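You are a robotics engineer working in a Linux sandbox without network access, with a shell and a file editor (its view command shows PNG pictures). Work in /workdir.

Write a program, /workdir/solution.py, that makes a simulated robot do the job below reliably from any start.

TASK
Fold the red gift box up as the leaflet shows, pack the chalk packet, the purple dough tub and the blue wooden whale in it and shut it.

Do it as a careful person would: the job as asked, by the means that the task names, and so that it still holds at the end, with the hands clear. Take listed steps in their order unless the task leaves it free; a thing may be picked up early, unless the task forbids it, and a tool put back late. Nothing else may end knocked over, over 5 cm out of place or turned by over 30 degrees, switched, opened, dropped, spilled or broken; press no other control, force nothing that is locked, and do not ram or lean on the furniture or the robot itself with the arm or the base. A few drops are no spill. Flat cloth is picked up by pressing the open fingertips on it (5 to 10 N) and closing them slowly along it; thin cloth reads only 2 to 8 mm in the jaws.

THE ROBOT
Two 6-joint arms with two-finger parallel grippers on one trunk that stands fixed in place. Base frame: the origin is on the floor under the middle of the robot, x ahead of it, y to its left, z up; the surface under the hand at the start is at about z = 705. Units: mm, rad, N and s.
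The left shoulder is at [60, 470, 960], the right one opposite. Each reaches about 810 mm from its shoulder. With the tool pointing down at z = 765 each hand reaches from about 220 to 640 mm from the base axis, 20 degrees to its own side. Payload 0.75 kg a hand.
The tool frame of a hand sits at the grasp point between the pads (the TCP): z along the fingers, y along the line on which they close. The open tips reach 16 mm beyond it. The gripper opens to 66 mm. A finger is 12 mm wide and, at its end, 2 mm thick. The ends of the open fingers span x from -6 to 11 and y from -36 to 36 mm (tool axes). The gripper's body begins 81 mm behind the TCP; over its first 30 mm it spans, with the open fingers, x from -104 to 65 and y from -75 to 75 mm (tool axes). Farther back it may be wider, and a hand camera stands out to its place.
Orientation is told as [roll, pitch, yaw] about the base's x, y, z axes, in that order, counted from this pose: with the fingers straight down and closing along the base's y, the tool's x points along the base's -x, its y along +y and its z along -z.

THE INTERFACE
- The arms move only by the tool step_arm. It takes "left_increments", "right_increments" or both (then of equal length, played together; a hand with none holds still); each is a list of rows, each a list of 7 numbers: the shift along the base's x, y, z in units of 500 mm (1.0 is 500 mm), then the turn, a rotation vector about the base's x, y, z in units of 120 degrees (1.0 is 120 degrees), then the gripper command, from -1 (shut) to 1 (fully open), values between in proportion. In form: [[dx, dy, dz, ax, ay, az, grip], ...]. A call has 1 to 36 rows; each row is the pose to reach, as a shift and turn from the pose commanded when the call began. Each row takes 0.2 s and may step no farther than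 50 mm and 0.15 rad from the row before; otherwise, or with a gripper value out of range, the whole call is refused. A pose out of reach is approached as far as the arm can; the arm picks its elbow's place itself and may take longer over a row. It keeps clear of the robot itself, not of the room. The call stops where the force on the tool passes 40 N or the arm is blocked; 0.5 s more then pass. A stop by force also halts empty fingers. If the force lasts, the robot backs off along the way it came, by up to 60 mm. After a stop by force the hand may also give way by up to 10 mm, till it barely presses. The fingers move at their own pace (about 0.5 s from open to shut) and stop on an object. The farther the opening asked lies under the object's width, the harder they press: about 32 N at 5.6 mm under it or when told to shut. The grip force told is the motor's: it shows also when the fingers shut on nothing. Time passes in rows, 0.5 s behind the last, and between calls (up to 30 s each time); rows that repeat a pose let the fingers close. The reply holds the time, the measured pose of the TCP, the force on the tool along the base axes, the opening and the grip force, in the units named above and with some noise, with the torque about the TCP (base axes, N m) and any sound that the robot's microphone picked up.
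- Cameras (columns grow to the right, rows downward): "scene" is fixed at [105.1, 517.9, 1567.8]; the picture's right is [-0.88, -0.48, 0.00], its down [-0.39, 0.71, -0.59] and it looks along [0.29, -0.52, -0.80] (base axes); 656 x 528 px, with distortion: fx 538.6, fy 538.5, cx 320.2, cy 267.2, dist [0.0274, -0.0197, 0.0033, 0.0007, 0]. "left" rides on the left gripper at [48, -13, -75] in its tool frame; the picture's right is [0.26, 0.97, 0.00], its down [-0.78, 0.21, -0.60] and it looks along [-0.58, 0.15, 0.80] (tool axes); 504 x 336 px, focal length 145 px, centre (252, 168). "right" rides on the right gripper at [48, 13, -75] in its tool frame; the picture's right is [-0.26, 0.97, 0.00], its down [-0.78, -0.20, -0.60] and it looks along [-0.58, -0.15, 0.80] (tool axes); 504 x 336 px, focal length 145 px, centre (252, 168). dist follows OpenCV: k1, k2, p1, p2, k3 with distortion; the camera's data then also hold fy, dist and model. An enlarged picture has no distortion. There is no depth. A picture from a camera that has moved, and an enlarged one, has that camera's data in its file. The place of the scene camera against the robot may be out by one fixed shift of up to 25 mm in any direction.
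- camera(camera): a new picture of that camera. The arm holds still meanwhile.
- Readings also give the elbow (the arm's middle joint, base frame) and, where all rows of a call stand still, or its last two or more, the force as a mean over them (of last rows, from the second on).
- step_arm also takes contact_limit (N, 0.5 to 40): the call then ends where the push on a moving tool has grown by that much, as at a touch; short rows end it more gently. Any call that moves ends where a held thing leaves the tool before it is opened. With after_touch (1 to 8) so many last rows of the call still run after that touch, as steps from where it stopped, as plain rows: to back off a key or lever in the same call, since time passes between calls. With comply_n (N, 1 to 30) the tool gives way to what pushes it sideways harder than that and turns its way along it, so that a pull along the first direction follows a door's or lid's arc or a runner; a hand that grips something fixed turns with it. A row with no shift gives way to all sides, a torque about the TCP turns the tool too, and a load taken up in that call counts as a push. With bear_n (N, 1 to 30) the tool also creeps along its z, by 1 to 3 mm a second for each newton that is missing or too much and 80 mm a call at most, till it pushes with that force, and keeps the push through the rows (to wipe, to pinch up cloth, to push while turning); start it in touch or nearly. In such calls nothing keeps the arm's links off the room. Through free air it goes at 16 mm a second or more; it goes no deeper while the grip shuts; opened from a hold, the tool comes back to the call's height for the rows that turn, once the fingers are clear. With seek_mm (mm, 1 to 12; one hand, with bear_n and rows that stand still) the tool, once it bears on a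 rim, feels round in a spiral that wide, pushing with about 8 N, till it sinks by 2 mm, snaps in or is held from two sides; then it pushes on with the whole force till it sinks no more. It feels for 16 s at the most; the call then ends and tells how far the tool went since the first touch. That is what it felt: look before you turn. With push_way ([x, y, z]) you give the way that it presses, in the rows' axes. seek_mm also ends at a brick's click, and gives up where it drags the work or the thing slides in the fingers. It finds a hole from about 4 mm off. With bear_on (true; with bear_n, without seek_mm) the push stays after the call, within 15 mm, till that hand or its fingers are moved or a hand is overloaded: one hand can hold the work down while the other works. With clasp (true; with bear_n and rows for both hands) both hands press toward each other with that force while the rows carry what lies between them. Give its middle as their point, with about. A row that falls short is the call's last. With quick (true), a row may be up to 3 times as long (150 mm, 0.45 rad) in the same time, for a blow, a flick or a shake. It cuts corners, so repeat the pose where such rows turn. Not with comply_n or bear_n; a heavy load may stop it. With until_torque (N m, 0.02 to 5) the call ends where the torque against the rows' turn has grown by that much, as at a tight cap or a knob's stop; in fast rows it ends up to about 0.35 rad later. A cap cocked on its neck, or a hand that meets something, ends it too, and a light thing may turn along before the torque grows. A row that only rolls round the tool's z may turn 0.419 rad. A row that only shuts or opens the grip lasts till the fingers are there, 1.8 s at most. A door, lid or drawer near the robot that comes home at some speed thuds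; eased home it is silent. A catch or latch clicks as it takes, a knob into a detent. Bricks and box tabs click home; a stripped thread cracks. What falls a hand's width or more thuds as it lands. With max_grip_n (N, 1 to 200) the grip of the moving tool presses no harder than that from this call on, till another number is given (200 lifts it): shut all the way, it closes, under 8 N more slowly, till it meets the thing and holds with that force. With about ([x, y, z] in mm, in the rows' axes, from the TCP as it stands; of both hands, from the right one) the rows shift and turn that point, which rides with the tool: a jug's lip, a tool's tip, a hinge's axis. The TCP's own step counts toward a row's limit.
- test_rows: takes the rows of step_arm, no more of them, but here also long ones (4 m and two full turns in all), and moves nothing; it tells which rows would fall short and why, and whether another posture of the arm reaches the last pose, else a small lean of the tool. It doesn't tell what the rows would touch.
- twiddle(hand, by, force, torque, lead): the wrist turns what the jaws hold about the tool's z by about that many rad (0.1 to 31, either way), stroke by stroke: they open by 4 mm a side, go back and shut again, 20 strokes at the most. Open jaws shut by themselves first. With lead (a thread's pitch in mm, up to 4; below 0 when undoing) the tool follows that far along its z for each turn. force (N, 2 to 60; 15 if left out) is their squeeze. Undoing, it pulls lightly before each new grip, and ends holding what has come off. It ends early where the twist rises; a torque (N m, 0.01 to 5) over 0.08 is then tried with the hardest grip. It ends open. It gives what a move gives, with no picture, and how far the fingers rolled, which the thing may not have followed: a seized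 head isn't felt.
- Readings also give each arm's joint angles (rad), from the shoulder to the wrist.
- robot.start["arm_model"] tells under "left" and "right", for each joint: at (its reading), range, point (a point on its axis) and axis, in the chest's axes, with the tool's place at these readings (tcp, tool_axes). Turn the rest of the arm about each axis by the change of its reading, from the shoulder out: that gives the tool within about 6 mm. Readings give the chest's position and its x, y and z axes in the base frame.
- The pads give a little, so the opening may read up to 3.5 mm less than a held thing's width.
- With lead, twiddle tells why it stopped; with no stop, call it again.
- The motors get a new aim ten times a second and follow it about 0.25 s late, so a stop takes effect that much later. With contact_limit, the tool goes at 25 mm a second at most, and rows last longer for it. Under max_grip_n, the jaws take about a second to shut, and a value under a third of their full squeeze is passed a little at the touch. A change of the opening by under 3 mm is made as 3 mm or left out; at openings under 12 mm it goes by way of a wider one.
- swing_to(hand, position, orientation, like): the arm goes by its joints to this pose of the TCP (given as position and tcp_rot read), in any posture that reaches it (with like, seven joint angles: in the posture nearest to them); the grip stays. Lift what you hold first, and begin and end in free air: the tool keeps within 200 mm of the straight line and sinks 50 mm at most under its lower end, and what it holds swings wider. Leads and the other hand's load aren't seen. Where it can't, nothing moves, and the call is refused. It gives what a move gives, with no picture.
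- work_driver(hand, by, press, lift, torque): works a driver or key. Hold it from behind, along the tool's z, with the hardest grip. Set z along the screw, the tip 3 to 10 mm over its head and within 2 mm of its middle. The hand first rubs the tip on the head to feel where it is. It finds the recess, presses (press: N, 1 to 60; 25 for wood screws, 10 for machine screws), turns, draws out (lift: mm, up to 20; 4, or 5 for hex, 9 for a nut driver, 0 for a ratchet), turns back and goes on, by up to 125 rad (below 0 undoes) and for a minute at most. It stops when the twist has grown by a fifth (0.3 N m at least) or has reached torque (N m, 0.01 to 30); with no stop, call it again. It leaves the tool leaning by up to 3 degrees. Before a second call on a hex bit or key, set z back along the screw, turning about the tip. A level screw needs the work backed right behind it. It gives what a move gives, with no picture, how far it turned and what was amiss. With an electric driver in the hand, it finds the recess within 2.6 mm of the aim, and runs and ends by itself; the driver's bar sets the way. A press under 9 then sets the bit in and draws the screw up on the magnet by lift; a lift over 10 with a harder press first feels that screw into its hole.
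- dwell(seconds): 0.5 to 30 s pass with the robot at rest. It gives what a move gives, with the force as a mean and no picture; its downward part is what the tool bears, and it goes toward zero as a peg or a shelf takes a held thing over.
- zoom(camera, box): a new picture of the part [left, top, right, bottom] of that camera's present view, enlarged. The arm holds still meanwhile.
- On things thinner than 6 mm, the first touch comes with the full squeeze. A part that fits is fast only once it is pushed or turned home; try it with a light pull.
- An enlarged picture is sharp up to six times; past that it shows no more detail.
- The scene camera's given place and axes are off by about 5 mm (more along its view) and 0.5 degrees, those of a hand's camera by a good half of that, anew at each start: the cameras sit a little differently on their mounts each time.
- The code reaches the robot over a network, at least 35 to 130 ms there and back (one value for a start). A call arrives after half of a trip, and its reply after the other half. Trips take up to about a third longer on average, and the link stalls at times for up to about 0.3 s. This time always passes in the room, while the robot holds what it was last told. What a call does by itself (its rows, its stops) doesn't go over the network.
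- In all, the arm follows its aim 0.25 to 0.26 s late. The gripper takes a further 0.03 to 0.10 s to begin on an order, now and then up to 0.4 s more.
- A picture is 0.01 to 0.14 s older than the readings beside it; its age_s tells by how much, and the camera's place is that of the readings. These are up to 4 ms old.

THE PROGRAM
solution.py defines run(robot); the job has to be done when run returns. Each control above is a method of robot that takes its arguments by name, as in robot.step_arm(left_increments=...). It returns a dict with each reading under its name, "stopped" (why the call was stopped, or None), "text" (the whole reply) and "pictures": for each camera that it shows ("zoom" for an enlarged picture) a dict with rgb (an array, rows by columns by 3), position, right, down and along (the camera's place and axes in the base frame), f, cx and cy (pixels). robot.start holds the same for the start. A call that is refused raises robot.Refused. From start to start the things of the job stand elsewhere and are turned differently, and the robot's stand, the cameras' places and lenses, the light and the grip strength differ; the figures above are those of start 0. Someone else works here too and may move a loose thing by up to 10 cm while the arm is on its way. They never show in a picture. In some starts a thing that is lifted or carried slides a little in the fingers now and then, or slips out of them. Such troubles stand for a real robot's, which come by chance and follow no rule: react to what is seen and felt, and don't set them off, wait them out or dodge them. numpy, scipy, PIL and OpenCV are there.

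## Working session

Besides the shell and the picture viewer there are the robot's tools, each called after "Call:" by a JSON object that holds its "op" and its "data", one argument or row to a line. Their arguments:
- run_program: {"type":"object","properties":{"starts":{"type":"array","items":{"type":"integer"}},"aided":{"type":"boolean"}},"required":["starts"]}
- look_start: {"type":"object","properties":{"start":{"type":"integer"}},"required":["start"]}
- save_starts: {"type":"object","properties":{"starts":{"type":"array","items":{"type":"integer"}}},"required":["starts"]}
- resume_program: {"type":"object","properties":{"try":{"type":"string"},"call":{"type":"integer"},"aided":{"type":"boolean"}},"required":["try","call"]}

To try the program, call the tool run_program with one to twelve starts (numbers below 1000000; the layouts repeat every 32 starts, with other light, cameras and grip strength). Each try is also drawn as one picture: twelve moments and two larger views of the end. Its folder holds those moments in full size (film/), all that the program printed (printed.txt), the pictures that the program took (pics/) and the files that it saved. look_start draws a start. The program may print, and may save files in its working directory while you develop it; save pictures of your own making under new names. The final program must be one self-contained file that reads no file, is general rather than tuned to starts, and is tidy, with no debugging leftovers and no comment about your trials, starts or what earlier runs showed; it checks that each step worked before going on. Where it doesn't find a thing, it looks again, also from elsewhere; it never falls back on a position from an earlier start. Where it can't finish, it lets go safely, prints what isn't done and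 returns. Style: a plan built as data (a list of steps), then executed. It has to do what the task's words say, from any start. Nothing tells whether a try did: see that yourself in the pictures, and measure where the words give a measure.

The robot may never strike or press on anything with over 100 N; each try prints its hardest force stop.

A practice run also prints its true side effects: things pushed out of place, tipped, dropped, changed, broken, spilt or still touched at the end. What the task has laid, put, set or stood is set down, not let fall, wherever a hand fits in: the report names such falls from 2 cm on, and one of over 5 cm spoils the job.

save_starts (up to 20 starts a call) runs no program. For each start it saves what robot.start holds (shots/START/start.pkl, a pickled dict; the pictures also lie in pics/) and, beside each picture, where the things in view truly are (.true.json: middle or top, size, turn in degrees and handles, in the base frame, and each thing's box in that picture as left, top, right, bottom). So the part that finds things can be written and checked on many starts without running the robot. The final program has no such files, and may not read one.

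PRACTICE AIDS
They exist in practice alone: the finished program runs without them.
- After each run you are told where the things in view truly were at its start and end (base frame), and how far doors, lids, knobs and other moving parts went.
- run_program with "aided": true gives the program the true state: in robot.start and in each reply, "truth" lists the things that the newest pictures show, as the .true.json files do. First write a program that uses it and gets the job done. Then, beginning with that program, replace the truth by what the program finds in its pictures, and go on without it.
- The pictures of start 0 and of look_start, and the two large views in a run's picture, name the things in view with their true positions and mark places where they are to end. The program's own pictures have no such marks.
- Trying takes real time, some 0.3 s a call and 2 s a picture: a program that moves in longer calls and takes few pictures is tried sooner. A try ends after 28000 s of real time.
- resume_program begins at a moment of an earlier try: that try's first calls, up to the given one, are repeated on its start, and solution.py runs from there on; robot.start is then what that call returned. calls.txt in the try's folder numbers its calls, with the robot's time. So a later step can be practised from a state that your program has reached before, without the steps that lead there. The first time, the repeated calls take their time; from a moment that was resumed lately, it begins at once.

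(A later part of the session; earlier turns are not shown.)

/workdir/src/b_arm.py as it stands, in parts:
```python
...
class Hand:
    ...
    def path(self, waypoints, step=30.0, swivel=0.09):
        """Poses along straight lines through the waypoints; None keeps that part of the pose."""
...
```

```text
truly, at the start (base frame, mm): red gift box middle [504.0, 307.0, 706.0], turned -6.0 degrees; chalk packet middle [495.0, -142.0, 720.0], turned -67.0 degrees; red gift box inside top [504.0, 309.0, 708.0], turned -6.0 degrees; purple dough tub middle [417.0, -179.0, 725.0], turned -72.0 degrees; blue wooden whale middle [333.0, -190.0, 720.0], turned -80.0 degrees; red gift box left front ear middle [376.0, 218.0, 706.0], turned to -0.0 degrees (shut 90.0, open 0.0); red gift box left side middle [387.0, 320.0, 706.0], turned to 0.0 degrees (shut 90.0, open 0.0); red gift box wall top middle [490.0, 177.0, 706.0], turned to -0.0 degrees (shut 90.0, open 0.0); red gift box front wall middle [493.0, 205.0, 706.0], turned to -0.0 degrees (shut 90.0, open 0.0); red gift box inner wall middle [487.0, 148.0, 706.0], turned to -0.0 degrees (shut 90.0, open 0.0); tray of presents middle [414.0, -169.0, 712.0], turned -72.0 degrees; red gift box left back ear middle [398.0, 421.0, 706.0], turned to 0.0 degrees (shut 90.0, open 0.0); red gift box right front ear middle [609.0, 193.0, 706.0], turned to -0.0 degrees (shut 90.0, open 0.0); red gift box back wall middle [515.0, 409.0, 706.0], turned to -0.0 degrees (shut 90.0, open 0.0); red gift box right side middle [620.0, 295.0, 706.0], turned to 0.0 degrees (shut 90.0, open 0.0); left birch drawer middle [431.0, 194.0, 591.0], slid to 0.0 (shut 0.0, open 304.0)
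truly, at the end (base frame, mm): red gift box middle [373.0, 137.0, 706.0], turned 8.0 degrees; chalk packet middle [337.0, 132.0, 718.0], turned 98.0 degrees; red gift box inside top [372.0, 139.0, 708.0], turned 8.0 degrees; purple dough tub middle [397.0, 180.0, 723.0], turned -153.0 degrees; blue wooden whale middle [406.0, 122.0, 718.0], turned -171.0 degrees; glockenspiel mallet middle [562.0, -420.0, 713.0], turned -90.0 degrees; sponge middle [585.0, -635.0, 721.0]; red gift box back wall middle [362.0, 214.0, 732.0], turned to 88.0 degrees (shut 90.0, open 0.0); red gift box right back ear middle [425.0, 219.0, 732.0], turned to 89.5 degrees (shut 90.0, open 0.0); red gift box left back ear middle [300.0, 201.0, 732.0], turned to 89.5 degrees (shut 90.0, open 0.0); toy glockenspiel middle [650.0, -420.0, 718.0], turned -90.0 degrees
truly, parts that move: red gift box left front ear turns from 90 (shut) to 0 (open) degrees: -0 at the start, -29.3 to 143.2 on the way, 89.6 at the end; red gift box left side turns from 90 (shut) to 0 (open) degrees: 0 at the start, 0 to 148.6 on the way, 89.7 at the end; red gift box wall top turns from 90 (shut) to 0 (open) degrees: -0 at the start, -0.1 to 115.9 on the way, 93.1 at the end; red gift box front wall turns from 90 (shut) to 0 (open) degrees: -0 at the start, -0.2 to 90.4 on the way, 89.5 at the end; red gift box inner wall turns from 90 (shut) to 0 (open) degrees: -0 at the start, -0 to 109.7 on the way, 86.1 at the end; red gift box left back ear turns from 90 (shut) to 0 (open) degrees: 0 at the start, -29.8 to 146.9 on the way, 89.5 at the end; red gift box right front ear turns from 90 (shut) to 0 (open) degrees: -0 at the start, -27 to 128.9 on the way, 89.6 at the end; red gift box back wall turns from 90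 (shut) to 0 (open) degrees: -0 at the start, -1.1 to 90.5 on the way, 88 at the end
Trying again to pack the chalk packet, since the chalk packet is not where it was.
The box is folded, packed and shut.

start 414: the program ran to its end; ended at 2257 s after 1051 calls; force stops 0; side effects: none; picture: runs/164_start414/film.png
truly, at the start (base frame, mm): red gift box middle [366.0, 238.0, 706.0], turned 145.0 degrees; chalk packet middle [475.0, -177.0, 720.0], turned -83.0 degrees; red gift box inside top [365.0, 237.0, 708.0], turned 145.0 degrees; purple dough tub middle [389.0, -189.0, 725.0], turned -88.0 degrees; blue wooden whale middle [306.0, -177.0, 720.0], turned -96.0 degrees; red gift box left lid wing middle [338.0, 11.0, 706.0], turned to 0.0 degrees (shut 90.0, open 0.0); tray of presents middle [389.0, -179.0, 712.0], turned -88.0 degrees; red gift box back wall middle [308.0, 154.0, 706.0], turned to -0.0 degrees (shut 90.0, open 0.0); red gift box left side middle [462.0, 172.0, 706.0], turned to -0.0 degrees (shut 90.0, open 0.0); red gift box left back ear middle [404.0, 88.0, 706.0], turned to 0.0 degrees (shut 90.0, open 0.0); red gift box lid flap middle [200.0, -2.0, 706.0], turned to 0.0 degrees (shut 90.0, open 0.0); red gift box front wall middle [424.0, 323.0, 706.0], turned to -0.0 degrees (shut 90.0, open 0.0); red gift box lid middle [252.0, 74.0, 706.0], turned to -0.0 degrees (shut 90.0, open 0.0); red gift box right side middle [269.0, 305.0, 706.0], turned to 0.0 degrees (shut 90.0, open 0.0); red gift box right back ear middle [212.0, 221.0, 706.0], turned to 0.0 degrees (shut 90.0, open 0.0); red gift box left front ear middle [520.0, 256.0, 706.0], turned to -0.0 degrees (shut 90.0, open 0.0)
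truly, at the end (base frame, mm): red gift box middle [404.0, 142.0, 706.0], turned 21.0 degrees; red gift box inside top [404.0, 143.0, 708.0], turned 21.0 degrees; glockenspiel mallet middle [512.0, -420.0, 713.0], turned -90.0 degrees; sponge middle [535.0, -635.0, 721.0]; red gift box right back ear middle [437.0, 233.0, 732.0], turned to 89.5 degrees (shut 90.0, open 0.0); red gift box back wall middle [377.0, 214.0, 732.0], turned to 87.9 degrees (shut 90.0, open 0.0); toy glockenspiel middle [600.0, -420.0, 718.0], turned -90.0 degrees; red gift box left back ear middle [320.0, 187.0, 731.0], turned to 91.2 degrees (shut 90.0, open 0.0); gift box leaflet middle [671.0, 335.0, 838.0], turned -85.0 degrees; right birch drawer middle [381.0, -649.0, 591.0], slid to 0.0 (shut 0.0, open 304.0)
truly, parts that move: red gift box left lid wing turns from 90 (shut) to 0 (open) degrees: 0 at the start, 0 to 158.3 on the way, 94.2 at the end; red gift box back wall turns from 90 (shut) to 0 (open) degrees: -0 at the start, -0.6 to 90.5 on the way, 87.9 at the end; red gift box left side turns from 90 (shut) to 0 (open) degrees: -0 at the start, -0 to 160.3 on the way, 91.4 at the end; red gift box left back ear turns from 90 (shut) to 0 (open) degrees: 0 at the start, -75.8 to 163.1 on the way, 91.2 at the end; red gift box lid flap turns from 90 (shut) to 0 (open) degrees: 0 at the start, 0 to 128 on the way, 85.3 at the end; red gift box front wall turns from 90 (shut) to 0 (open) degrees: -0 at the start, -0.3 to 90.4 on the way, 89.5 at the end; red gift box lid turns from 90 (shut) to 0 (open) degrees: -0 at the start, -0.3 to 94.5 on the way, 94.5 at the end; red gift box right side turns from 90 (shut) to 0 (open) degrees: 0 at the start, 0 to 146.6 on the way, 89.6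 at the end
The box is folded, packed and shut.

start 415: the program ran to its end; ended at 2596 s after 1208 calls; force stops 0; side effects: none; picture: runs/164_start415/film.png
truly, at the start (base frame, mm): red gift box middle [483.0, 209.0, 706.0], turned 161.0 degrees; chalk packet middle [576.0, -220.0, 720.0], turned -85.0 degrees; red gift box inside top [482.0, 207.0, 708.0], turned 161.0 degrees; purple dough tub middle [490.0, -230.0, 725.0], turned -90.0 degrees; blue wooden whale middle [407.0, -215.0, 720.0], turned -98.0 degrees; tray of presents middle [490.0, -220.0, 712.0], turned -90.0 degrees; red gift box lid flap middle [389.0, -67.0, 706.0], turned to 0.0 degrees (shut 90.0, open 0.0); red gift box right back ear middle [340.0, 150.0, 706.0], turned to 0.0 degrees (shut 90.0, open 0.0); red gift box left lid wing middle [519.0, -17.0, 706.0], turned to 0.0 degrees (shut 90.0, open 0.0); red gift box right lid wing middle [317.0, 52.0, 706.0], turned to 0.0 degrees (shut 90.0, open 0.0); red gift box right side middle [372.0, 247.0, 706.0], turned to 0.0 degrees (shut 90.0, open 0.0); red gift box lid middle [419.0, 20.0, 706.0], turned to -0.0 degrees (shut 90.0, open 0.0); red gift box back wall middle [450.0, 112.0, 706.0], turned to -0.0 degrees (shut 90.0, open 0.0); blue cylinder block middle [708.0, -193.0, 724.0], turned -73.0 degrees; green hexagon block middle [708.0, -299.0, 724.0], turned -39.0 degrees; middle birch drawer middle [481.0, -278.0, 591.0], slid to 0.0 (shut 0.0, open 304.0)
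truly, at the end (base frame, mm): red gift box middle [465.0, 140.0, 706.0], turned 8.0 degrees; red gift box inside top [464.0, 142.0, 708.0], turned 8.0 degrees; glockenspiel mallet middle [612.0, -470.0, 713.0], turned -90.0 degrees; red gift box back wall middle [454.0, 217.0, 732.0], turned to 88.1 degrees (shut 90.0, open 0.0)
truly, parts that move: red gift box lid flap turns from 90 (shut) to 0 (open) degrees: 0 at the start, 0 to 125.8 on the way, 85.4 at the end; red gift box right back ear turns from 90 (shut) to 0 (open) degrees: 0 at the start, -32.4 to 149.4 on the way, 89.8 at the end; red gift box left lid wing turns from 90 (shut) to 0 (open) degrees: 0 at the start, 0 to 152.3 on the way, 90.7 at the end; red gift box right lid wing turns from 90 (shut) to 0 (open) degrees: 0 at the start, 0 to 162.4 on the way, 96.9 at the end; red gift box right side turns from 90 (shut) to 0 (open) degrees: 0 at the start, 0 to 149.2 on the way, 89.6 at the end; red gift box lid turns from 90 (shut) to 0 (open) degrees: -0 at the start, -0.6 to 94.4 on the way, 94.4 at the end; red gift box back wall turns from 90 (shut) to 0 (open) degrees: -0 at the start, -0.8 to 90.5 on the way, 88.1 at the end; middle birch drawer slides from 0 (shut) to 304 (open) mm: 0 at the start, 0 to 0 on the way, 0 at the end
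Trying again to pack the purple dough tub, since the purple dough tub is not where it was.
The box is folded, packed and shut.

start 416: the program ran to its end; ended at 2265 s after 1077 calls; force stops 0; side effects: none; picture: runs/164_start416/film.png
truly, at the start (base frame, mm): red gift box middle [416.0, 193.0, 706.0], turned 176.0 degrees; chalk packet middle [476.0, -270.0, 720.0], turned -85.0 degrees; red gift box inside top [416.0, 192.0, 708.0], turned 176.0 degrees; purple dough tub middle [390.0, -280.0, 725.0], turned -90.0 degrees; blue wooden whale middle [307.0, -265.0, 720.0], turned -98.0 degrees; tray of presents middle [390.0, -270.0, 712.0], turned -90.0 degrees; red gift box back wall middle [409.0, 91.0, 706.0], turned to -0.0 degrees (shut 90.0, open 0.0); red gift box right back ear middle [293.0, 99.0, 706.0], turned to 0.0 degrees (shut 90.0, open 0.0); red gift box right lid wing middle [296.0, -2.0, 706.0], turned to 0.0 degrees (shut 90.0, open 0.0); red gift box lid middle [403.0, -6.0, 706.0], turned to 0.0 degrees (shut 90.0, open 0.0); green hexagon block middle [608.0, -349.0, 724.0], turned -39.0 degrees; blue cylinder block middle [608.0, -243.0, 724.0], turned -73.0 degrees; red gift box right side middle [299.0, 201.0, 706.0], turned to 0.0 degrees (shut 90.0, open 0.0); yellow triangle block middle [635.0, -293.0, 724.0], turned -56.0 degrees; red gift box lid flap middle [397.0, -98.0, 706.0], turned to 0.0 degrees (shut 90.0, open 0.0); red gift box left lid wing middle [509.0, -16.0, 706.0], turned to 0.0 degrees (shut 90.0, open 0.0)
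truly, at the end (base frame, mm): red gift box middle [411.0, 138.0, 706.0], turned 3.0 degrees; red gift box inside top [411.0, 140.0, 708.0], turned 3.0 degrees; glockenspiel mallet middle [512.0, -520.0, 713.0], turned -90.0 degrees; tray of presents middle [390.0, -270.0, 712.0], turned -90.0 degrees; toy glockenspiel middle [600.0, -520.0, 718.0], turned -90.0 degrees; red gift box left back ear middle [345.0, 208.0, 732.0], turned to 89.5 degrees (shut 90.0, open 0.0); red gift box back wall middle [407.0, 215.0, 732.0], turned to 87.7 degrees (shut 90.0, open 0.0); sponge middle [535.0, -735.0, 721.0]; red gift box right back ear middle [471.0, 215.0, 732.0], turned to 89.5 degrees (shut 90.0, open 0.0); green hexagon block middle [608.0, -349.0, 724.0], turned -39.0 degrees
truly, parts that move: red gift box back wall turns from 90 (shut) to 0 (open) degrees: -0 at the start, -1.3 to 90.5 on the way, 87.7 at the end; red gift box right back ear turns from 90 (shut) to 0 (open) degrees: 0 at the start, -43.6 to 152 on the way, 89.5 at the end; red gift box right lid wing turns from 90 (shut) to 0 (open) degrees: 0 at the start, 0 to 156.8 on the way, 93.4 at the end; red gift box lid turns from 90 (shut) to 0 (open) degrees: 0 at the start, -0.5 to 94.5 on the way, 94.5 at the end; red gift box right side turns from 90 (shut) to 0 (open) degrees: 0 at the start, -0.3 to 150.6 on the way, 89.6 at the end; red gift box lid flap turns from 90 (shut) to 0 (open) degrees: 0 at the start, 0 to 128.3 on the way, 85.3 at the end; red gift box left lid wing turns from 90 (shut) to 0 (open) degrees: 0 at the start, 0 to 158.1 on the way, 94.4 at the end; red gift box left back ear turns from 90 (shut) to 0 (open) degrees: 0 at the start, -51.6 to 150.9 on the way, 89.5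 at the end
The box is folded, packed and shut.

start 417: the program ran to its end; ended at 2404 s after 1056 calls; force stops 0; side effects: none; picture: runs/164_start417/film.png
truly, at the start (base frame, mm): red gift box middle [394.0, 283.0, 706.0], turned 177.0 degrees; chalk packet middle [470.0, -182.0, 720.0], turned -91.0 degrees; red gift box inside top [394.0, 281.0, 708.0], turned 177.0 degrees; purple dough tub middle [384.0, -182.0, 725.0], turned -96.0 degrees; blue wooden whale middle [303.0, -158.0, 720.0], turned -104.0 degrees; red gift box back wall middle [389.0, 181.0, 706.0], turned to -0.0 degrees (shut 90.0, open 0.0); red gift box right back ear middle [272.0, 187.0, 706.0], turned to 0.0 degrees (shut 90.0, open 0.0); red gift box lid middle [384.0, 84.0, 706.0], turned to 0.0 degrees (shut 90.0, open 0.0); red gift box left back ear middle [505.0, 175.0, 706.0], turned to 0.0 degrees (shut 90.0, open 0.0); red gift box right lid wing middle [277.0, 86.0, 706.0], turned to 0.0 degrees (shut 90.0, open 0.0); red gift box right side middle [277.0, 289.0, 706.0], turned to 0.0 degrees (shut 90.0, open 0.0); red gift box left lid wing middle [490.0, 75.0, 706.0], turned to 0.0 degrees (shut 90.0, open 0.0); red gift box left side middle [511.0, 277.0, 706.0], turned to 0.0 degrees (shut 90.0, open 0.0); tray of presents middle [385.0, -172.0, 712.0], turned -96.0 degrees; red gift box lid flap middle [379.0, -8.0, 706.0], turned to 0.0 degrees (shut 90.0, open 0.0); red gift box front wall middle [399.0, 385.0, 706.0], turned to -0.0 degrees (shut 90.0, open 0.0)
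truly, at the end (base frame, mm): red gift box middle [426.0, 135.0, 706.0], turned 24.0 degrees; red gift box inside top [426.0, 137.0, 708.0], turned 24.0 degrees; glockenspiel mallet middle [512.0, -420.0, 713.0], turned -90.0 degrees; sponge middle [535.0, -635.0, 721.0]; toy glockenspiel middle [600.0, -420.0, 718.0], turned -90.0 degrees; red gift box right back ear middle [454.0, 228.0, 732.0], turned to 89.9 degrees (shut 90.0, open 0.0); red gift box back wall middle [395.0, 206.0, 732.0], turned to 87.8 degrees (shut 90.0, open 0.0); red gift box left back ear middle [339.0, 177.0, 732.0], turned to 90.6 degrees (shut 90.0, open 0.0); right birch drawer middle [381.0, -649.0, 591.0], slid to 0.0 (shut 0.0, open 304.0)
truly, parts that move: red gift box back wall turns from 90 (shut) to 0 (open) degrees: -0 at the start, -0.4 to 90.5 on the way, 87.8 at the end; red gift box right back ear turns from 90 (shut) to 0 (open) degrees: 0 at the start, -55.9 to 150.3 on the way, 89.9 at the end; red gift box lid turns from 90 (shut) to 0 (open) degrees: 0 at the start, -0.3 to 94.8 on the way, 94.8 at the end; red gift box left back ear turns from 90 (shut) to 0 (open) degrees: 0 at the start, -26.4 to 165 on the way, 90.6 at the end; red gift box right lid wing turns from 90 (shut) to 0 (open) degrees: 0 at the start, 0 to 160.7 on the way, 96.1 at the end; red gift box right side turns from 90 (shut) to 0 (open) degrees: 0 at the start, 0 to 155.4 on the way, 90.9 at the end; red gift box left lid wing turns from 90 (shut) to 0 (open) degrees: 0 at the start, 0 to 160.7 on the way, 96 at the end; red gift box left side turns from 90 (shut) to 0 (open) degrees: 0 at the start, 0 to 145.6 on the way, 90.8 at the end
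The box is folded, packed and shut.

start 418: the program ran to its end; ended at 2376 s after 1100 calls; force stops 0; side effects: none; picture: runs/164_start418/film.png
truly, at the start (base frame, mm): red gift box middle [489.0, 360.0, 706.0], turned 161.0 degrees; chalk packet middle [572.0, -105.0, 720.0], turned -92.0 degrees; red gift box inside top [488.0, 359.0, 708.0], turned 161.0 degrees; purple dough tub middle [486.0, -104.0, 725.0], turned -97.0 degrees; blue wooden whale middle [405.0, -79.0, 720.0], turned -105.0 degrees; red gift box back wall middle [456.0, 263.0, 706.0], turned to -0.0 degrees (shut 90.0, open 0.0); red gift box right back ear middle [345.0, 301.0, 706.0], turned to 0.0 degrees (shut 90.0, open 0.0); red gift box lid middle [425.0, 171.0, 706.0], turned to -0.0 degrees (shut 90.0, open 0.0); red gift box right side middle [378.0, 398.0, 706.0], turned to 0.0 degrees (shut 90.0, open 0.0); red gift box left back ear middle [567.0, 226.0, 706.0], turned to 0.0 degrees (shut 90.0, open 0.0); red gift box right lid wing middle [323.0, 202.0, 706.0], turned to 0.0 degrees (shut 90.0, open 0.0); red gift box left side middle [600.0, 323.0, 706.0], turned to 0.0 degrees (shut 90.0, open 0.0); red gift box left lid wing middle [525.0, 134.0, 706.0], turned to 0.0 degrees (shut 90.0, open 0.0); tray of presents middle [487.0, -94.0, 712.0], turned -97.0 degrees; red gift box front wall middle [521.0, 457.0, 706.0], turned to -0.0 degrees (shut 90.0, open 0.0); red gift box lid flap middle [395.0, 84.0, 706.0], turned to 0.0 degrees (shut 90.0, open 0.0)
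truly, at the end (base frame, mm): red gift box middle [463.0, 169.0, 706.0], turned 6.0 degrees; chalk packet middle [428.0, 170.0, 718.0], turned 96.0 degrees; red gift box inside top [463.0, 171.0, 708.0], turned 6.0 degrees; purple dough tub middle [492.0, 218.0, 723.0], turned -61.0 degrees; blue wooden whale middle [492.0, 148.0, 718.0], turned -172.0 degrees; red gift box left back ear middle [393.0, 235.0, 732.0], turned to 89.5 degrees (shut 90.0, open 0.0); red gift box back wall middle [455.0, 246.0, 732.0], turned to 87.6 degrees (shut 90.0, open 0.0); red gift box right back ear middle [518.0, 249.0, 732.0], turned to 89.5 degrees (shut 90.0, open 0.0); glockenspiel mallet middle [612.0, -370.0, 713.0], turned -90.0 degrees; sponge middle [635.0, -585.0, 721.0]; red gift box lid middle [463.0, 176.0, 756.0], turned to 93.7 degrees (shut 90.0, open 0.0); red gift box left lid wing middle [380.0, 164.0, 737.0], turned to 99.2 degrees (shut 90.0, open 0.0)
truly, parts that move: red gift box back wall turns from 90 (shut) to 0 (open) degrees: -0 at the start, -1.5 to 90.5 on the way, 87.6 at the end; red gift box right back ear turns from 90 (shut) to 0 (open) degrees: 0 at the start, -27.8 to 148.9 on the way, 89.5 at the end; red gift box lid turns from 90 (shut) to 0 (open) degrees: -0 at the start, -3.3 to 93.7 on the way, 93.7 at the end; red gift box right side turns from 90 (shut) to 0 (open) degrees: 0 at the start, 0 to 148.1 on the way, 89.6 at the end; red gift box left back ear turns from 90 (shut) to 0 (open) degrees: 0 at the start, -14.6 to 150.6 on the way, 89.5 at the end; red gift box right lid wing turns from 90 (shut) to 0 (open) degrees: 0 at the start, 0 to 158.8 on the way, 94.8 at the end; red gift box left side turns from 90 (shut) to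 0 (open) degrees: 0 at the start, 0 to 141.7 on the way, 90.1 at the end; red gift box left lid wing turns from 90 (shut) to 0 (open) degrees: 0 at the start, 0 to 165.8 on the way, 99.2 at the end
The box is folded, packed and shut.

start 419: the program ran to its end; ended at 2352 s after 1066 calls; force stops 0; side effects: none; picture: runs/164_start419/film.png
truly, at the start (base frame, mm): red gift box middle [451.0, 280.0, 706.0], turned 149.0 degrees; chalk packet middle [526.0, -184.0, 720.0], turned -93.0 degrees; red gift box inside top [450.0, 279.0, 708.0], turned 149.0 degrees; purple dough tub middle [439.0, -181.0, 725.0], turned -98.0 degrees; blue wooden whale middle [359.0, -154.0, 720.0], turned -106.0 degrees; red gift box lid middle [348.0, 109.0, 706.0], turned to 0.0 degrees (shut 90.0, open 0.0); red gift box right lid wing middle [255.0, 162.0, 706.0], turned to 0.0 degrees (shut 90.0, open 0.0); tray of presents middle [440.0, -172.0, 712.0], turned -98.0 degrees; red gift box back wall middle [398.0, 193.0, 706.0], turned to -0.0 degrees (shut 90.0, open 0.0); red gift box right back ear middle [298.0, 253.0, 706.0], turned to 0.0 degrees (shut 90.0, open 0.0); red gift box lid flap middle [300.0, 30.0, 706.0], turned to 0.0 degrees (shut 90.0, open 0.0); red gift box left lid wing middle [437.0, 52.0, 706.0], turned to 0.0 degrees (shut 90.0, open 0.0); red gift box left back ear middle [498.0, 133.0, 706.0], turned to 0.0 degrees (shut 90.0, open 0.0); red gift box right side middle [350.0, 341.0, 706.0], turned to 0.0 degrees (shut 90.0, open 0.0); red gift box left side middle [551.0, 220.0, 706.0], turned to -0.0 degrees (shut 90.0, open 0.0); red gift box front wall middle [503.0, 368.0, 706.0], turned to -0.0 degrees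 (shut 90.0, open 0.0)
truly, at the end (base frame, mm): red gift box middle [407.0, 146.0, 706.0], turned 17.0 degrees; chalk packet middle [373.0, 134.0, 718.0], turned -73.0 degrees; red gift box inside top [407.0, 148.0, 708.0], turned 17.0 degrees; purple dough tub middle [426.0, 195.0, 723.0], turned -82.0 degrees; blue wooden whale middle [446.0, 134.0, 718.0], turned -162.0 degrees; glockenspiel mallet middle [562.0, -420.0, 713.0], turned -90.0 degrees; sponge middle [585.0, -635.0, 721.0]; red gift box back wall middle [384.0, 220.0, 732.0], turned to 88.3 degrees (shut 90.0, open 0.0); red gift box right back ear middle [446.0, 235.0, 732.0], turned to 89.5 degrees (shut 90.0, open 0.0); red gift box left back ear middle [326.0, 198.0, 732.0], turned to 90.1 degrees (shut 90.0, open 0.0)
truly, parts that move: red gift box lid turns from 90 (shut) to 0 (open) degrees: 0 at the start, -0.3 to 94.1 on the way, 94.1 at the end; red gift box right lid wing turns from 90 (shut) to 0 (open) degrees: 0 at the start, 0 to 157.6 on the way, 94 at the end; red gift box back wall turns from 90 (shut) to 0 (open) degrees: -0 at the start, -0.7 to 90.5 on the way, 88.3 at the end; red gift box right back ear turns from 90 (shut) to 0 (open) degrees: 0 at the start, -39.2 to 150.2 on the way, 89.5 at the end; red gift box lid flap turns from 90 (shut) to 0 (open) degrees: 0 at the start, 0 to 126.8 on the way, 85.7 at the end; red gift box left lid wing turns from 90 (shut) to 0 (open) degrees: 0 at the start, 0 to 153.3 on the way, 91.2 at the end; red gift box left back ear turns from 90 (shut) to 0 (open) degrees: 0 at the start, -23.7 to 157.1 on the way, 90.1 at the end; red gift box right side turns from 90 (shut) to 0 (open) degrees: 0 at the start, 0 to 151.1 on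 the way, 89.6 at the end
Trying again to pack the purple dough tub, since the purple dough tub is not where it was.
The box is folded, packed and shut.

start 420: the program ran to its end; ended at 2274 s after 1046 calls; force stops 0; side effects: none; picture: runs/164_start420/film.png
truly, at the start (base frame, mm): red gift box middle [451.0, 312.0, 706.0], turned -17.0 degrees; chalk packet middle [596.0, -128.0, 720.0], turned -86.0 degrees; red gift box inside top [451.0, 313.0, 708.0], turned -17.0 degrees; purple dough tub middle [510.0, -137.0, 725.0], turned -91.0 degrees; blue wooden whale middle [427.0, -120.0, 720.0], turned -99.0 degrees; red gift box wall top middle [412.0, 186.0, 706.0], turned to -0.0 degrees (shut 90.0, open 0.0); red gift box inner wall middle [403.0, 159.0, 706.0], turned to -0.0 degrees (shut 90.0, open 0.0); red gift box front wall middle [421.0, 214.0, 706.0], turned to -0.0 degrees (shut 90.0, open 0.0); red gift box left front ear middle [309.0, 248.0, 706.0], turned to -0.0 degrees (shut 90.0, open 0.0); red gift box right front ear middle [532.0, 179.0, 706.0], turned to -0.0 degrees (shut 90.0, open 0.0); red gift box left side middle [339.0, 346.0, 706.0], turned to -0.0 degrees (shut 90.0, open 0.0); tray of presents middle [510.0, -127.0, 712.0], turned -91.0 degrees; red gift box right side middle [563.0, 277.0, 706.0], turned to 0.0 degrees (shut 90.0, open 0.0); red gift box back wall middle [481.0, 409.0, 706.0], turned to -0.0 degrees (shut 90.0, open 0.0); red gift box left back ear middle [369.0, 443.0, 706.0], turned to 0.0 degrees (shut 90.0, open 0.0); red gift box right back ear middle [593.0, 374.0, 706.0], turned to 0.0 degrees (shut 90.0, open 0.0)
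truly, at the end (base frame, mm): red gift box middle [475.0, 139.0, 706.0], turned -17.0 degrees; chalk packet middle [446.0, 149.0, 718.0], turned -107.0 degrees; red gift box inside top [476.0, 141.0, 708.0], turned -17.0 degrees; purple dough tub middle [520.0, 167.0, 723.0], turned 44.0 degrees; blue wooden whale middle [501.0, 108.0, 718.0], turned -17.0 degrees; red gift box left back ear middle [438.0, 228.0, 731.0], turned to 89.8 degrees (shut 90.0, open 0.0); glockenspiel mallet middle [612.0, -370.0, 713.0], turned -90.0 degrees; sponge middle [635.0, -585.0, 721.0]; red gift box back wall middle [499.0, 214.0, 732.0], turned to 87.7 degrees (shut 90.0, open 0.0)
truly, parts that move: red gift box wall top turns from 90 (shut) to 0 (open) degrees: -0 at the start, -0.1 to 106.3 on the way, 91.3 at the end; red gift box inner wall turns from 90 (shut) to 0 (open) degrees: -0 at the start, -0 to 107.8 on the way, 87.9 at the end; red gift box front wall turns from 90 (shut) to 0 (open) degrees: -0 at the start, -0.2 to 90.4 on the way, 89.5 at the end; red gift box left front ear turns from 90 (shut) to 0 (open) degrees: -0 at the start, -27.8 to 143.8 on the way, 89.6 at the end; red gift box right front ear turns from 90 (shut) to 0 (open) degrees: -0 at the start, -21.8 to 132.9 on the way, 89.6 at the end; red gift box left side turns from 90 (shut) to 0 (open) degrees: -0 at the start, -0 to 148.1 on the way, 91.4 at the end; red gift box right side turns from 90 (shut) to 0 (open) degrees: 0 at the start, 0 to 144 on the way, 89.7 at the end; red gift box back wall turns from 90 (shut) to 0 (open) degrees: -0 at the start, -0.9 to 90.5 on the way, 87.7 at the end
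The box is folded, packed and shut.

start 426: the program ran to its end; ended at 2331 s after 1121 calls; force stops 1, the hardest at 40 N; side effects: none; picture: runs/164_start426/film.png
truly, at the start (base frame, mm): red gift box middle [314.0, 355.0, 706.0], turned -158.0 degrees; chalk packet middle [242.0, -59.0, 720.0], turned 103.0 degrees; red gift box inside top [314.0, 353.0, 708.0], turned -158.0 degrees; purple dough tub middle [326.0, -38.0, 725.0], turned 98.0 degrees; blue wooden whale middle [411.0, -42.0, 720.0], turned 90.0 degrees; tray of presents middle [327.0, -48.0, 712.0], turned 98.0 degrees; red gift box front wall middle [275.0, 450.0, 706.0], turned to -0.0 degrees (shut 90.0, open 0.0); red gift box wall top middle [264.0, 476.0, 706.0], turned to -0.0 degrees (shut 90.0, open 0.0); red gift box right side middle [205.0, 311.0, 706.0], turned to 0.0 degrees (shut 90.0, open 0.0); red gift box right front ear middle [167.0, 406.0, 706.0], turned to -0.0 degrees (shut 90.0, open 0.0); red gift box inner wall middle [254.0, 503.0, 706.0], turned to 0.0 degrees (shut 90.0, open 0.0); red gift box left side middle [422.0, 399.0, 706.0], turned to 0.0 degrees (shut 90.0, open 0.0); red gift box back wall middle [352.0, 260.0, 706.0], turned to -0.0 degrees (shut 90.0, open 0.0); red gift box right lid wing middle [292.0, 127.0, 706.0], turned to 0.0 degrees (shut 90.0, open 0.0); red gift box left front ear middle [383.0, 494.0, 706.0], turned to -0.0 degrees (shut 90.0, open 0.0); red gift box lid flap middle [424.0, 85.0, 706.0], turned to 0.0 degrees (shut 90.0, open 0.0)
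truly, at the end (base frame, mm): red gift box middle [369.0, 220.0, 706.0], turned -20.0 degrees; red gift box inside top [370.0, 222.0, 708.0], turned -20.0 degrees; sponge middle [485.0, -535.0, 721.0]; red gift box left back ear middle [335.0, 310.0, 732.0], turned to 89.6 degrees (shut 90.0, open 0.0); dial middle [485.0, -710.0, 753.0], turned to 0.0 degrees (shut 0.0, open 355.0); red gift box back wall middle [395.0, 293.0, 732.0], turned to 87.7 degrees (shut 90.0, open 0.0); glockenspiel mallet middle [462.0, -320.0, 713.0], turned -90.0 degrees; gift box leaflet middle [617.0, 423.0, 838.0], turned -81.0 degrees; red gift box left lid wing middle [290.0, 253.0, 735.0], turned to 94.6 degrees (shut 90.0, open 0.0); kitchen timer middle [485.0, -710.0, 722.0], turned -100.0 degrees; red gift box left side middle [283.0, 251.0, 732.0], turned to 90.6 degrees (shut 90.0, open 0.0); red gift box lid middle [372.0, 227.0, 755.0], turned to 94.4 degrees (shut 90.0, open 0.0); red gift box right back ear middle [453.0, 268.0, 732.0], turned to 89.5 degrees (shut 90.0, open 0.0); toy glockenspiel middle [550.0, -320.0, 718.0], turned -90.0 degrees; red gift box right lid wing middle [451.0, 196.0, 735.0], turned to 96.3 degrees (shut 90.0, open 0.0); red gift box wall top middle [345.0, 151.0, 757.0], turned to 92.8 degrees (shut 90.0, open 0.0)
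truly, parts that move: red gift box front wall turns from 90 (shut) to 0 (open) degrees: -0 at the start, -0.3 to 90.5 on the way, 89.5 at the end; red gift box wall top turns from 90 (shut) to 0 (open) degrees: -0 at the start, -0.1 to 117 on the way, 92.8 at the end; red gift box right side turns from 90 (shut) to 0 (open) degrees: 0 at the start, 0 to 154.4 on the way, 90.9 at the end; red gift box right front ear turns from 90 (shut) to 0 (open) degrees: -0 at the start, -52.1 to 141.2 on the way, 89.6 at the end; red gift box inner wall turns from 90 (shut) to 0 (open) degrees: 0 at the start, -0.1 to 109.7 on the way, 86.4 at the end; red gift box left side turns from 90 (shut) to 0 (open) degrees: 0 at the start, 0 to 146.6 on the way, 90.6 at the end; red gift box back wall turns from 90 (shut) to 0 (open) degrees: -0 at the start, -0.7 to 90.5 on the way, 87.7 at the end; red gift box right lid wing turns from 90 (shut) to 0 (open) degrees: 0 at the start, 0 to 161.2 on the way, 96.3 at the end
The box is folded, packed and shut.
```

```bash
cd /workdir; cmp solution.py final_v2.py && cmp solution.py runs/164_start410/solution.py && echo same; ls runs/164_start410 runs/164_start410/film; for s in 410 411 412 413 414 415 416 417 418 419 420 426; do echo "$s: $(cat runs/164_start$s/printed.txt | tr '\n' '|')"; done
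python3 - <<'E'
import cv2,numpy as np
S=[410,411,412,413,414,415,416,417,418,419,420,426]
t=[]
for s in S:
    im=cv2.imread(f'runs/164_start{s}/film.png')[600:1000,70:570].copy()
    cv2.putText(im,str(s),(8,390),0,0.9,(255,255,255),2);t.append(im)
cv2.imwrite('ends.png',np.vstack([np.hstack(t[i:i+4]) for i in (0,4,8)]))
E
```

```text
same
runs/164_start410:
calls.txt
film
film.png
pics
printed.txt
solution.py

runs/164_start410/film:
00_0s.png
01_48s.png
02_96s.png
03_187s.png
04_347s.png
05_575s.png
06_854s.png
07_1057s.png
08_1306s.png
09_1702s.png
10_2093s.png
11_2554s.png
410: The box is folded, packed and shut.|
411: The box is folded, packed and shut.|
412: The box is folded, packed and shut.|
413: Trying again to pack the chalk packet, since the chalk packet is not where it was.|The box is folded, packed and shut.|
414: The box is folded, packed and shut.|
415: Trying again to pack the purple dough tub, since the purple dough tub is not where it was.|The box is folded, packed and shut.|
416: The box is folded, packed and shut.|
417: The box is folded, packed and shut.|
418: The box is folded, packed and shut.|
419: Trying again to pack the purple dough tub, since the purple dough tub is not where it was.|The box is folded, packed and shut.|
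420: The box is folded, packed and shut.|
426: The box is folded, packed and shut.|
```

View /workdir/ends.png

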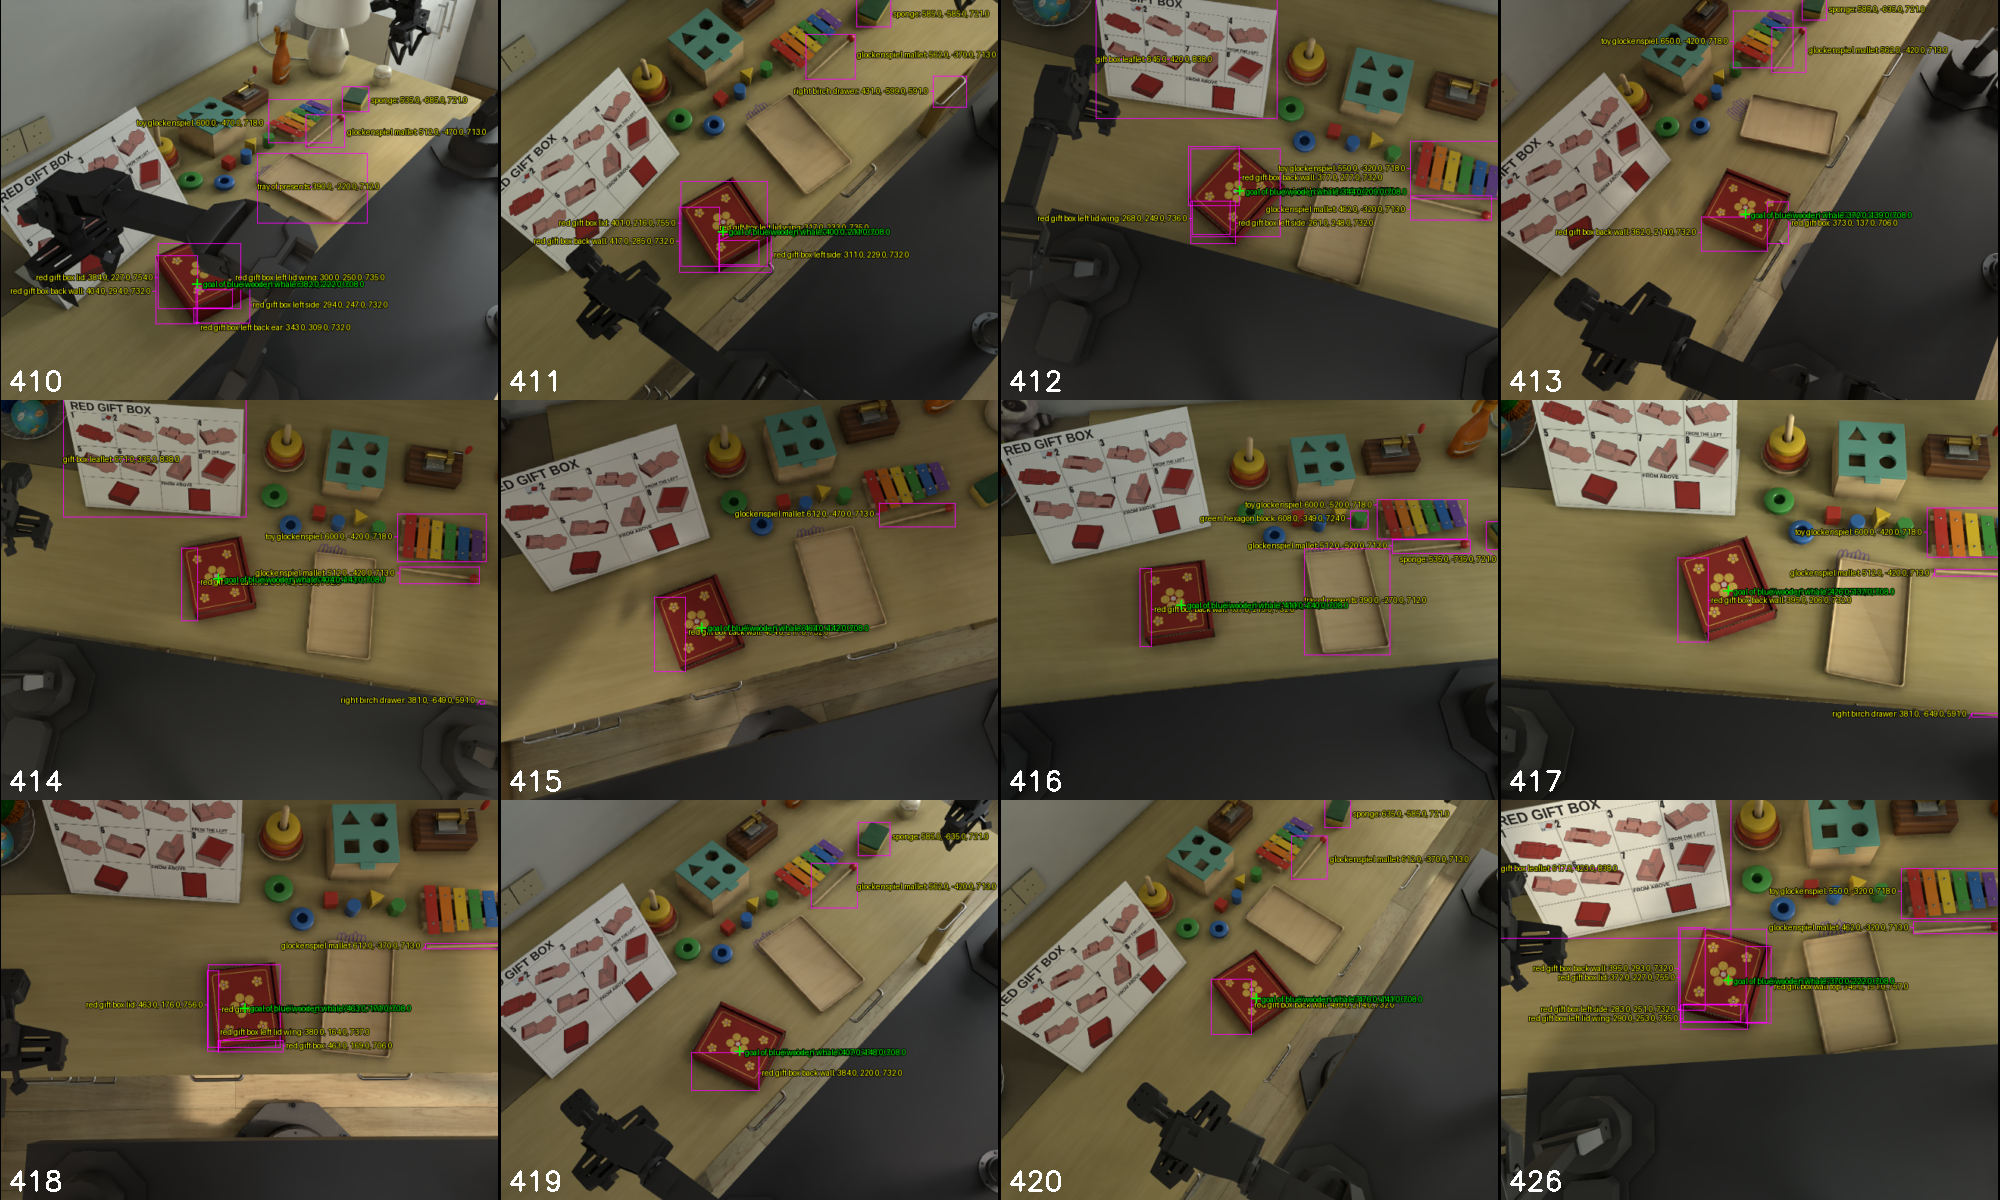

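```bash
cd /workdir; python3 - <<'E'
import cv2,numpy as np,glob,os
S=[410,411,412,413,414,415,416,417,418,419,420,426]
a,b=[],[]
for s in S:
    fs=sorted(glob.glob(f'runs/164_start{s}/pics/*.png'),key=lambda f:int(os.path.basename(f).split('_')[0]))
    print(s,[os.path.basename(f) for f in fs[-6:]])
    def tile(f):
        im=cv2.resize(((cv2.imread(f)/255.)**0.7*255).astype('u1'),(480,320));cv2.putText(im,f'{s} {os.path.basename(f)[:-4]}',(6,310),0,0.7,(255,255,255),2);return im
    b.append(tile(fs[-1]))
    k=max(i for i,f in enumerate(fs) if f.endswith('_right.png'))
    a.append(tile(fs[k-1]))
for n,t in(('inside',a),('side',b)): cv2.imwrite(n+'.png',np.vstack([np.hstack(t[i:i+4]) for i in (0,4,8)]))
E
for s in 410 412 426; do echo $s; grep -n -i "stop\|limit" runs/164_start$s/calls.txt | grep -i "40 N\|force" | cut -c1-220 | head; done; sed -n '100,104p' runs/164_start410/calls.txt | cut -c1-200
```

```text
410 ['1210_zoom.png', '1213_zoom.png', '1232_zoom.png', '1235_zoom.png', '1240_right.png', '1268_zoom.png']
411 ['1055_zoom.png', '1060_zoom.png', '1064_left.png', '1076_zoom.png', '1081_right.png', '1111_zoom.png']
412 ['1103_zoom.png', '1110_zoom.png', '1127_zoom.png', '1130_zoom.png', '1135_right.png', '1166_zoom.png']
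413 ['1117_zoom.png', '1120_zoom.png', '1124_left.png', '1136_zoom.png', '1141_right.png', '1169_zoom.png']
414 ['1058_zoom.png', '1061_zoom.png', '1079_zoom.png', '1082_zoom.png', '1087_right.png', '1116_zoom.png']
415 ['1214_zoom.png', '1221_zoom.png', '1237_zoom.png', '1240_zoom.png', '1245_right.png', '1274_zoom.png']
416 ['1082_zoom.png', '1087_zoom.png', '1104_zoom.png', '1108_zoom.png', '1113_right.png', '1141_zoom.png']
417 ['1065_zoom.png', '1068_zoom.png', '1084_zoom.png', '1088_zoom.png', '1093_right.png', '1122_zoom.png']
418 ['1112_zoom.png', '1116_zoom.png', '1120_left.png', '1131_zoom.png', '1136_right.png', '1165_zoom.png']
419 ['1077_zoom.png', '1081_zoom.png', '1085_left.png', '1097_zoom.png', '1103_right.png', '1132_zoom.png']
420 ['1056_zoom.png', '1060_zoom.png', '1064_left.png', '1076_zoom.png', '1081_right.png', '1111_zoom.png']
426 ['1126_zoom.png', '1130_zoom.png', '1146_zoom.png', '1149_zoom.png', '1154_right.png', '1185_zoom.png']
410
412
426
100 158.2 s swing_to
101 159.2 s dwell
102 159.3 s camera
103 161.5 s step_arm
104 163.7 s step_arm
```

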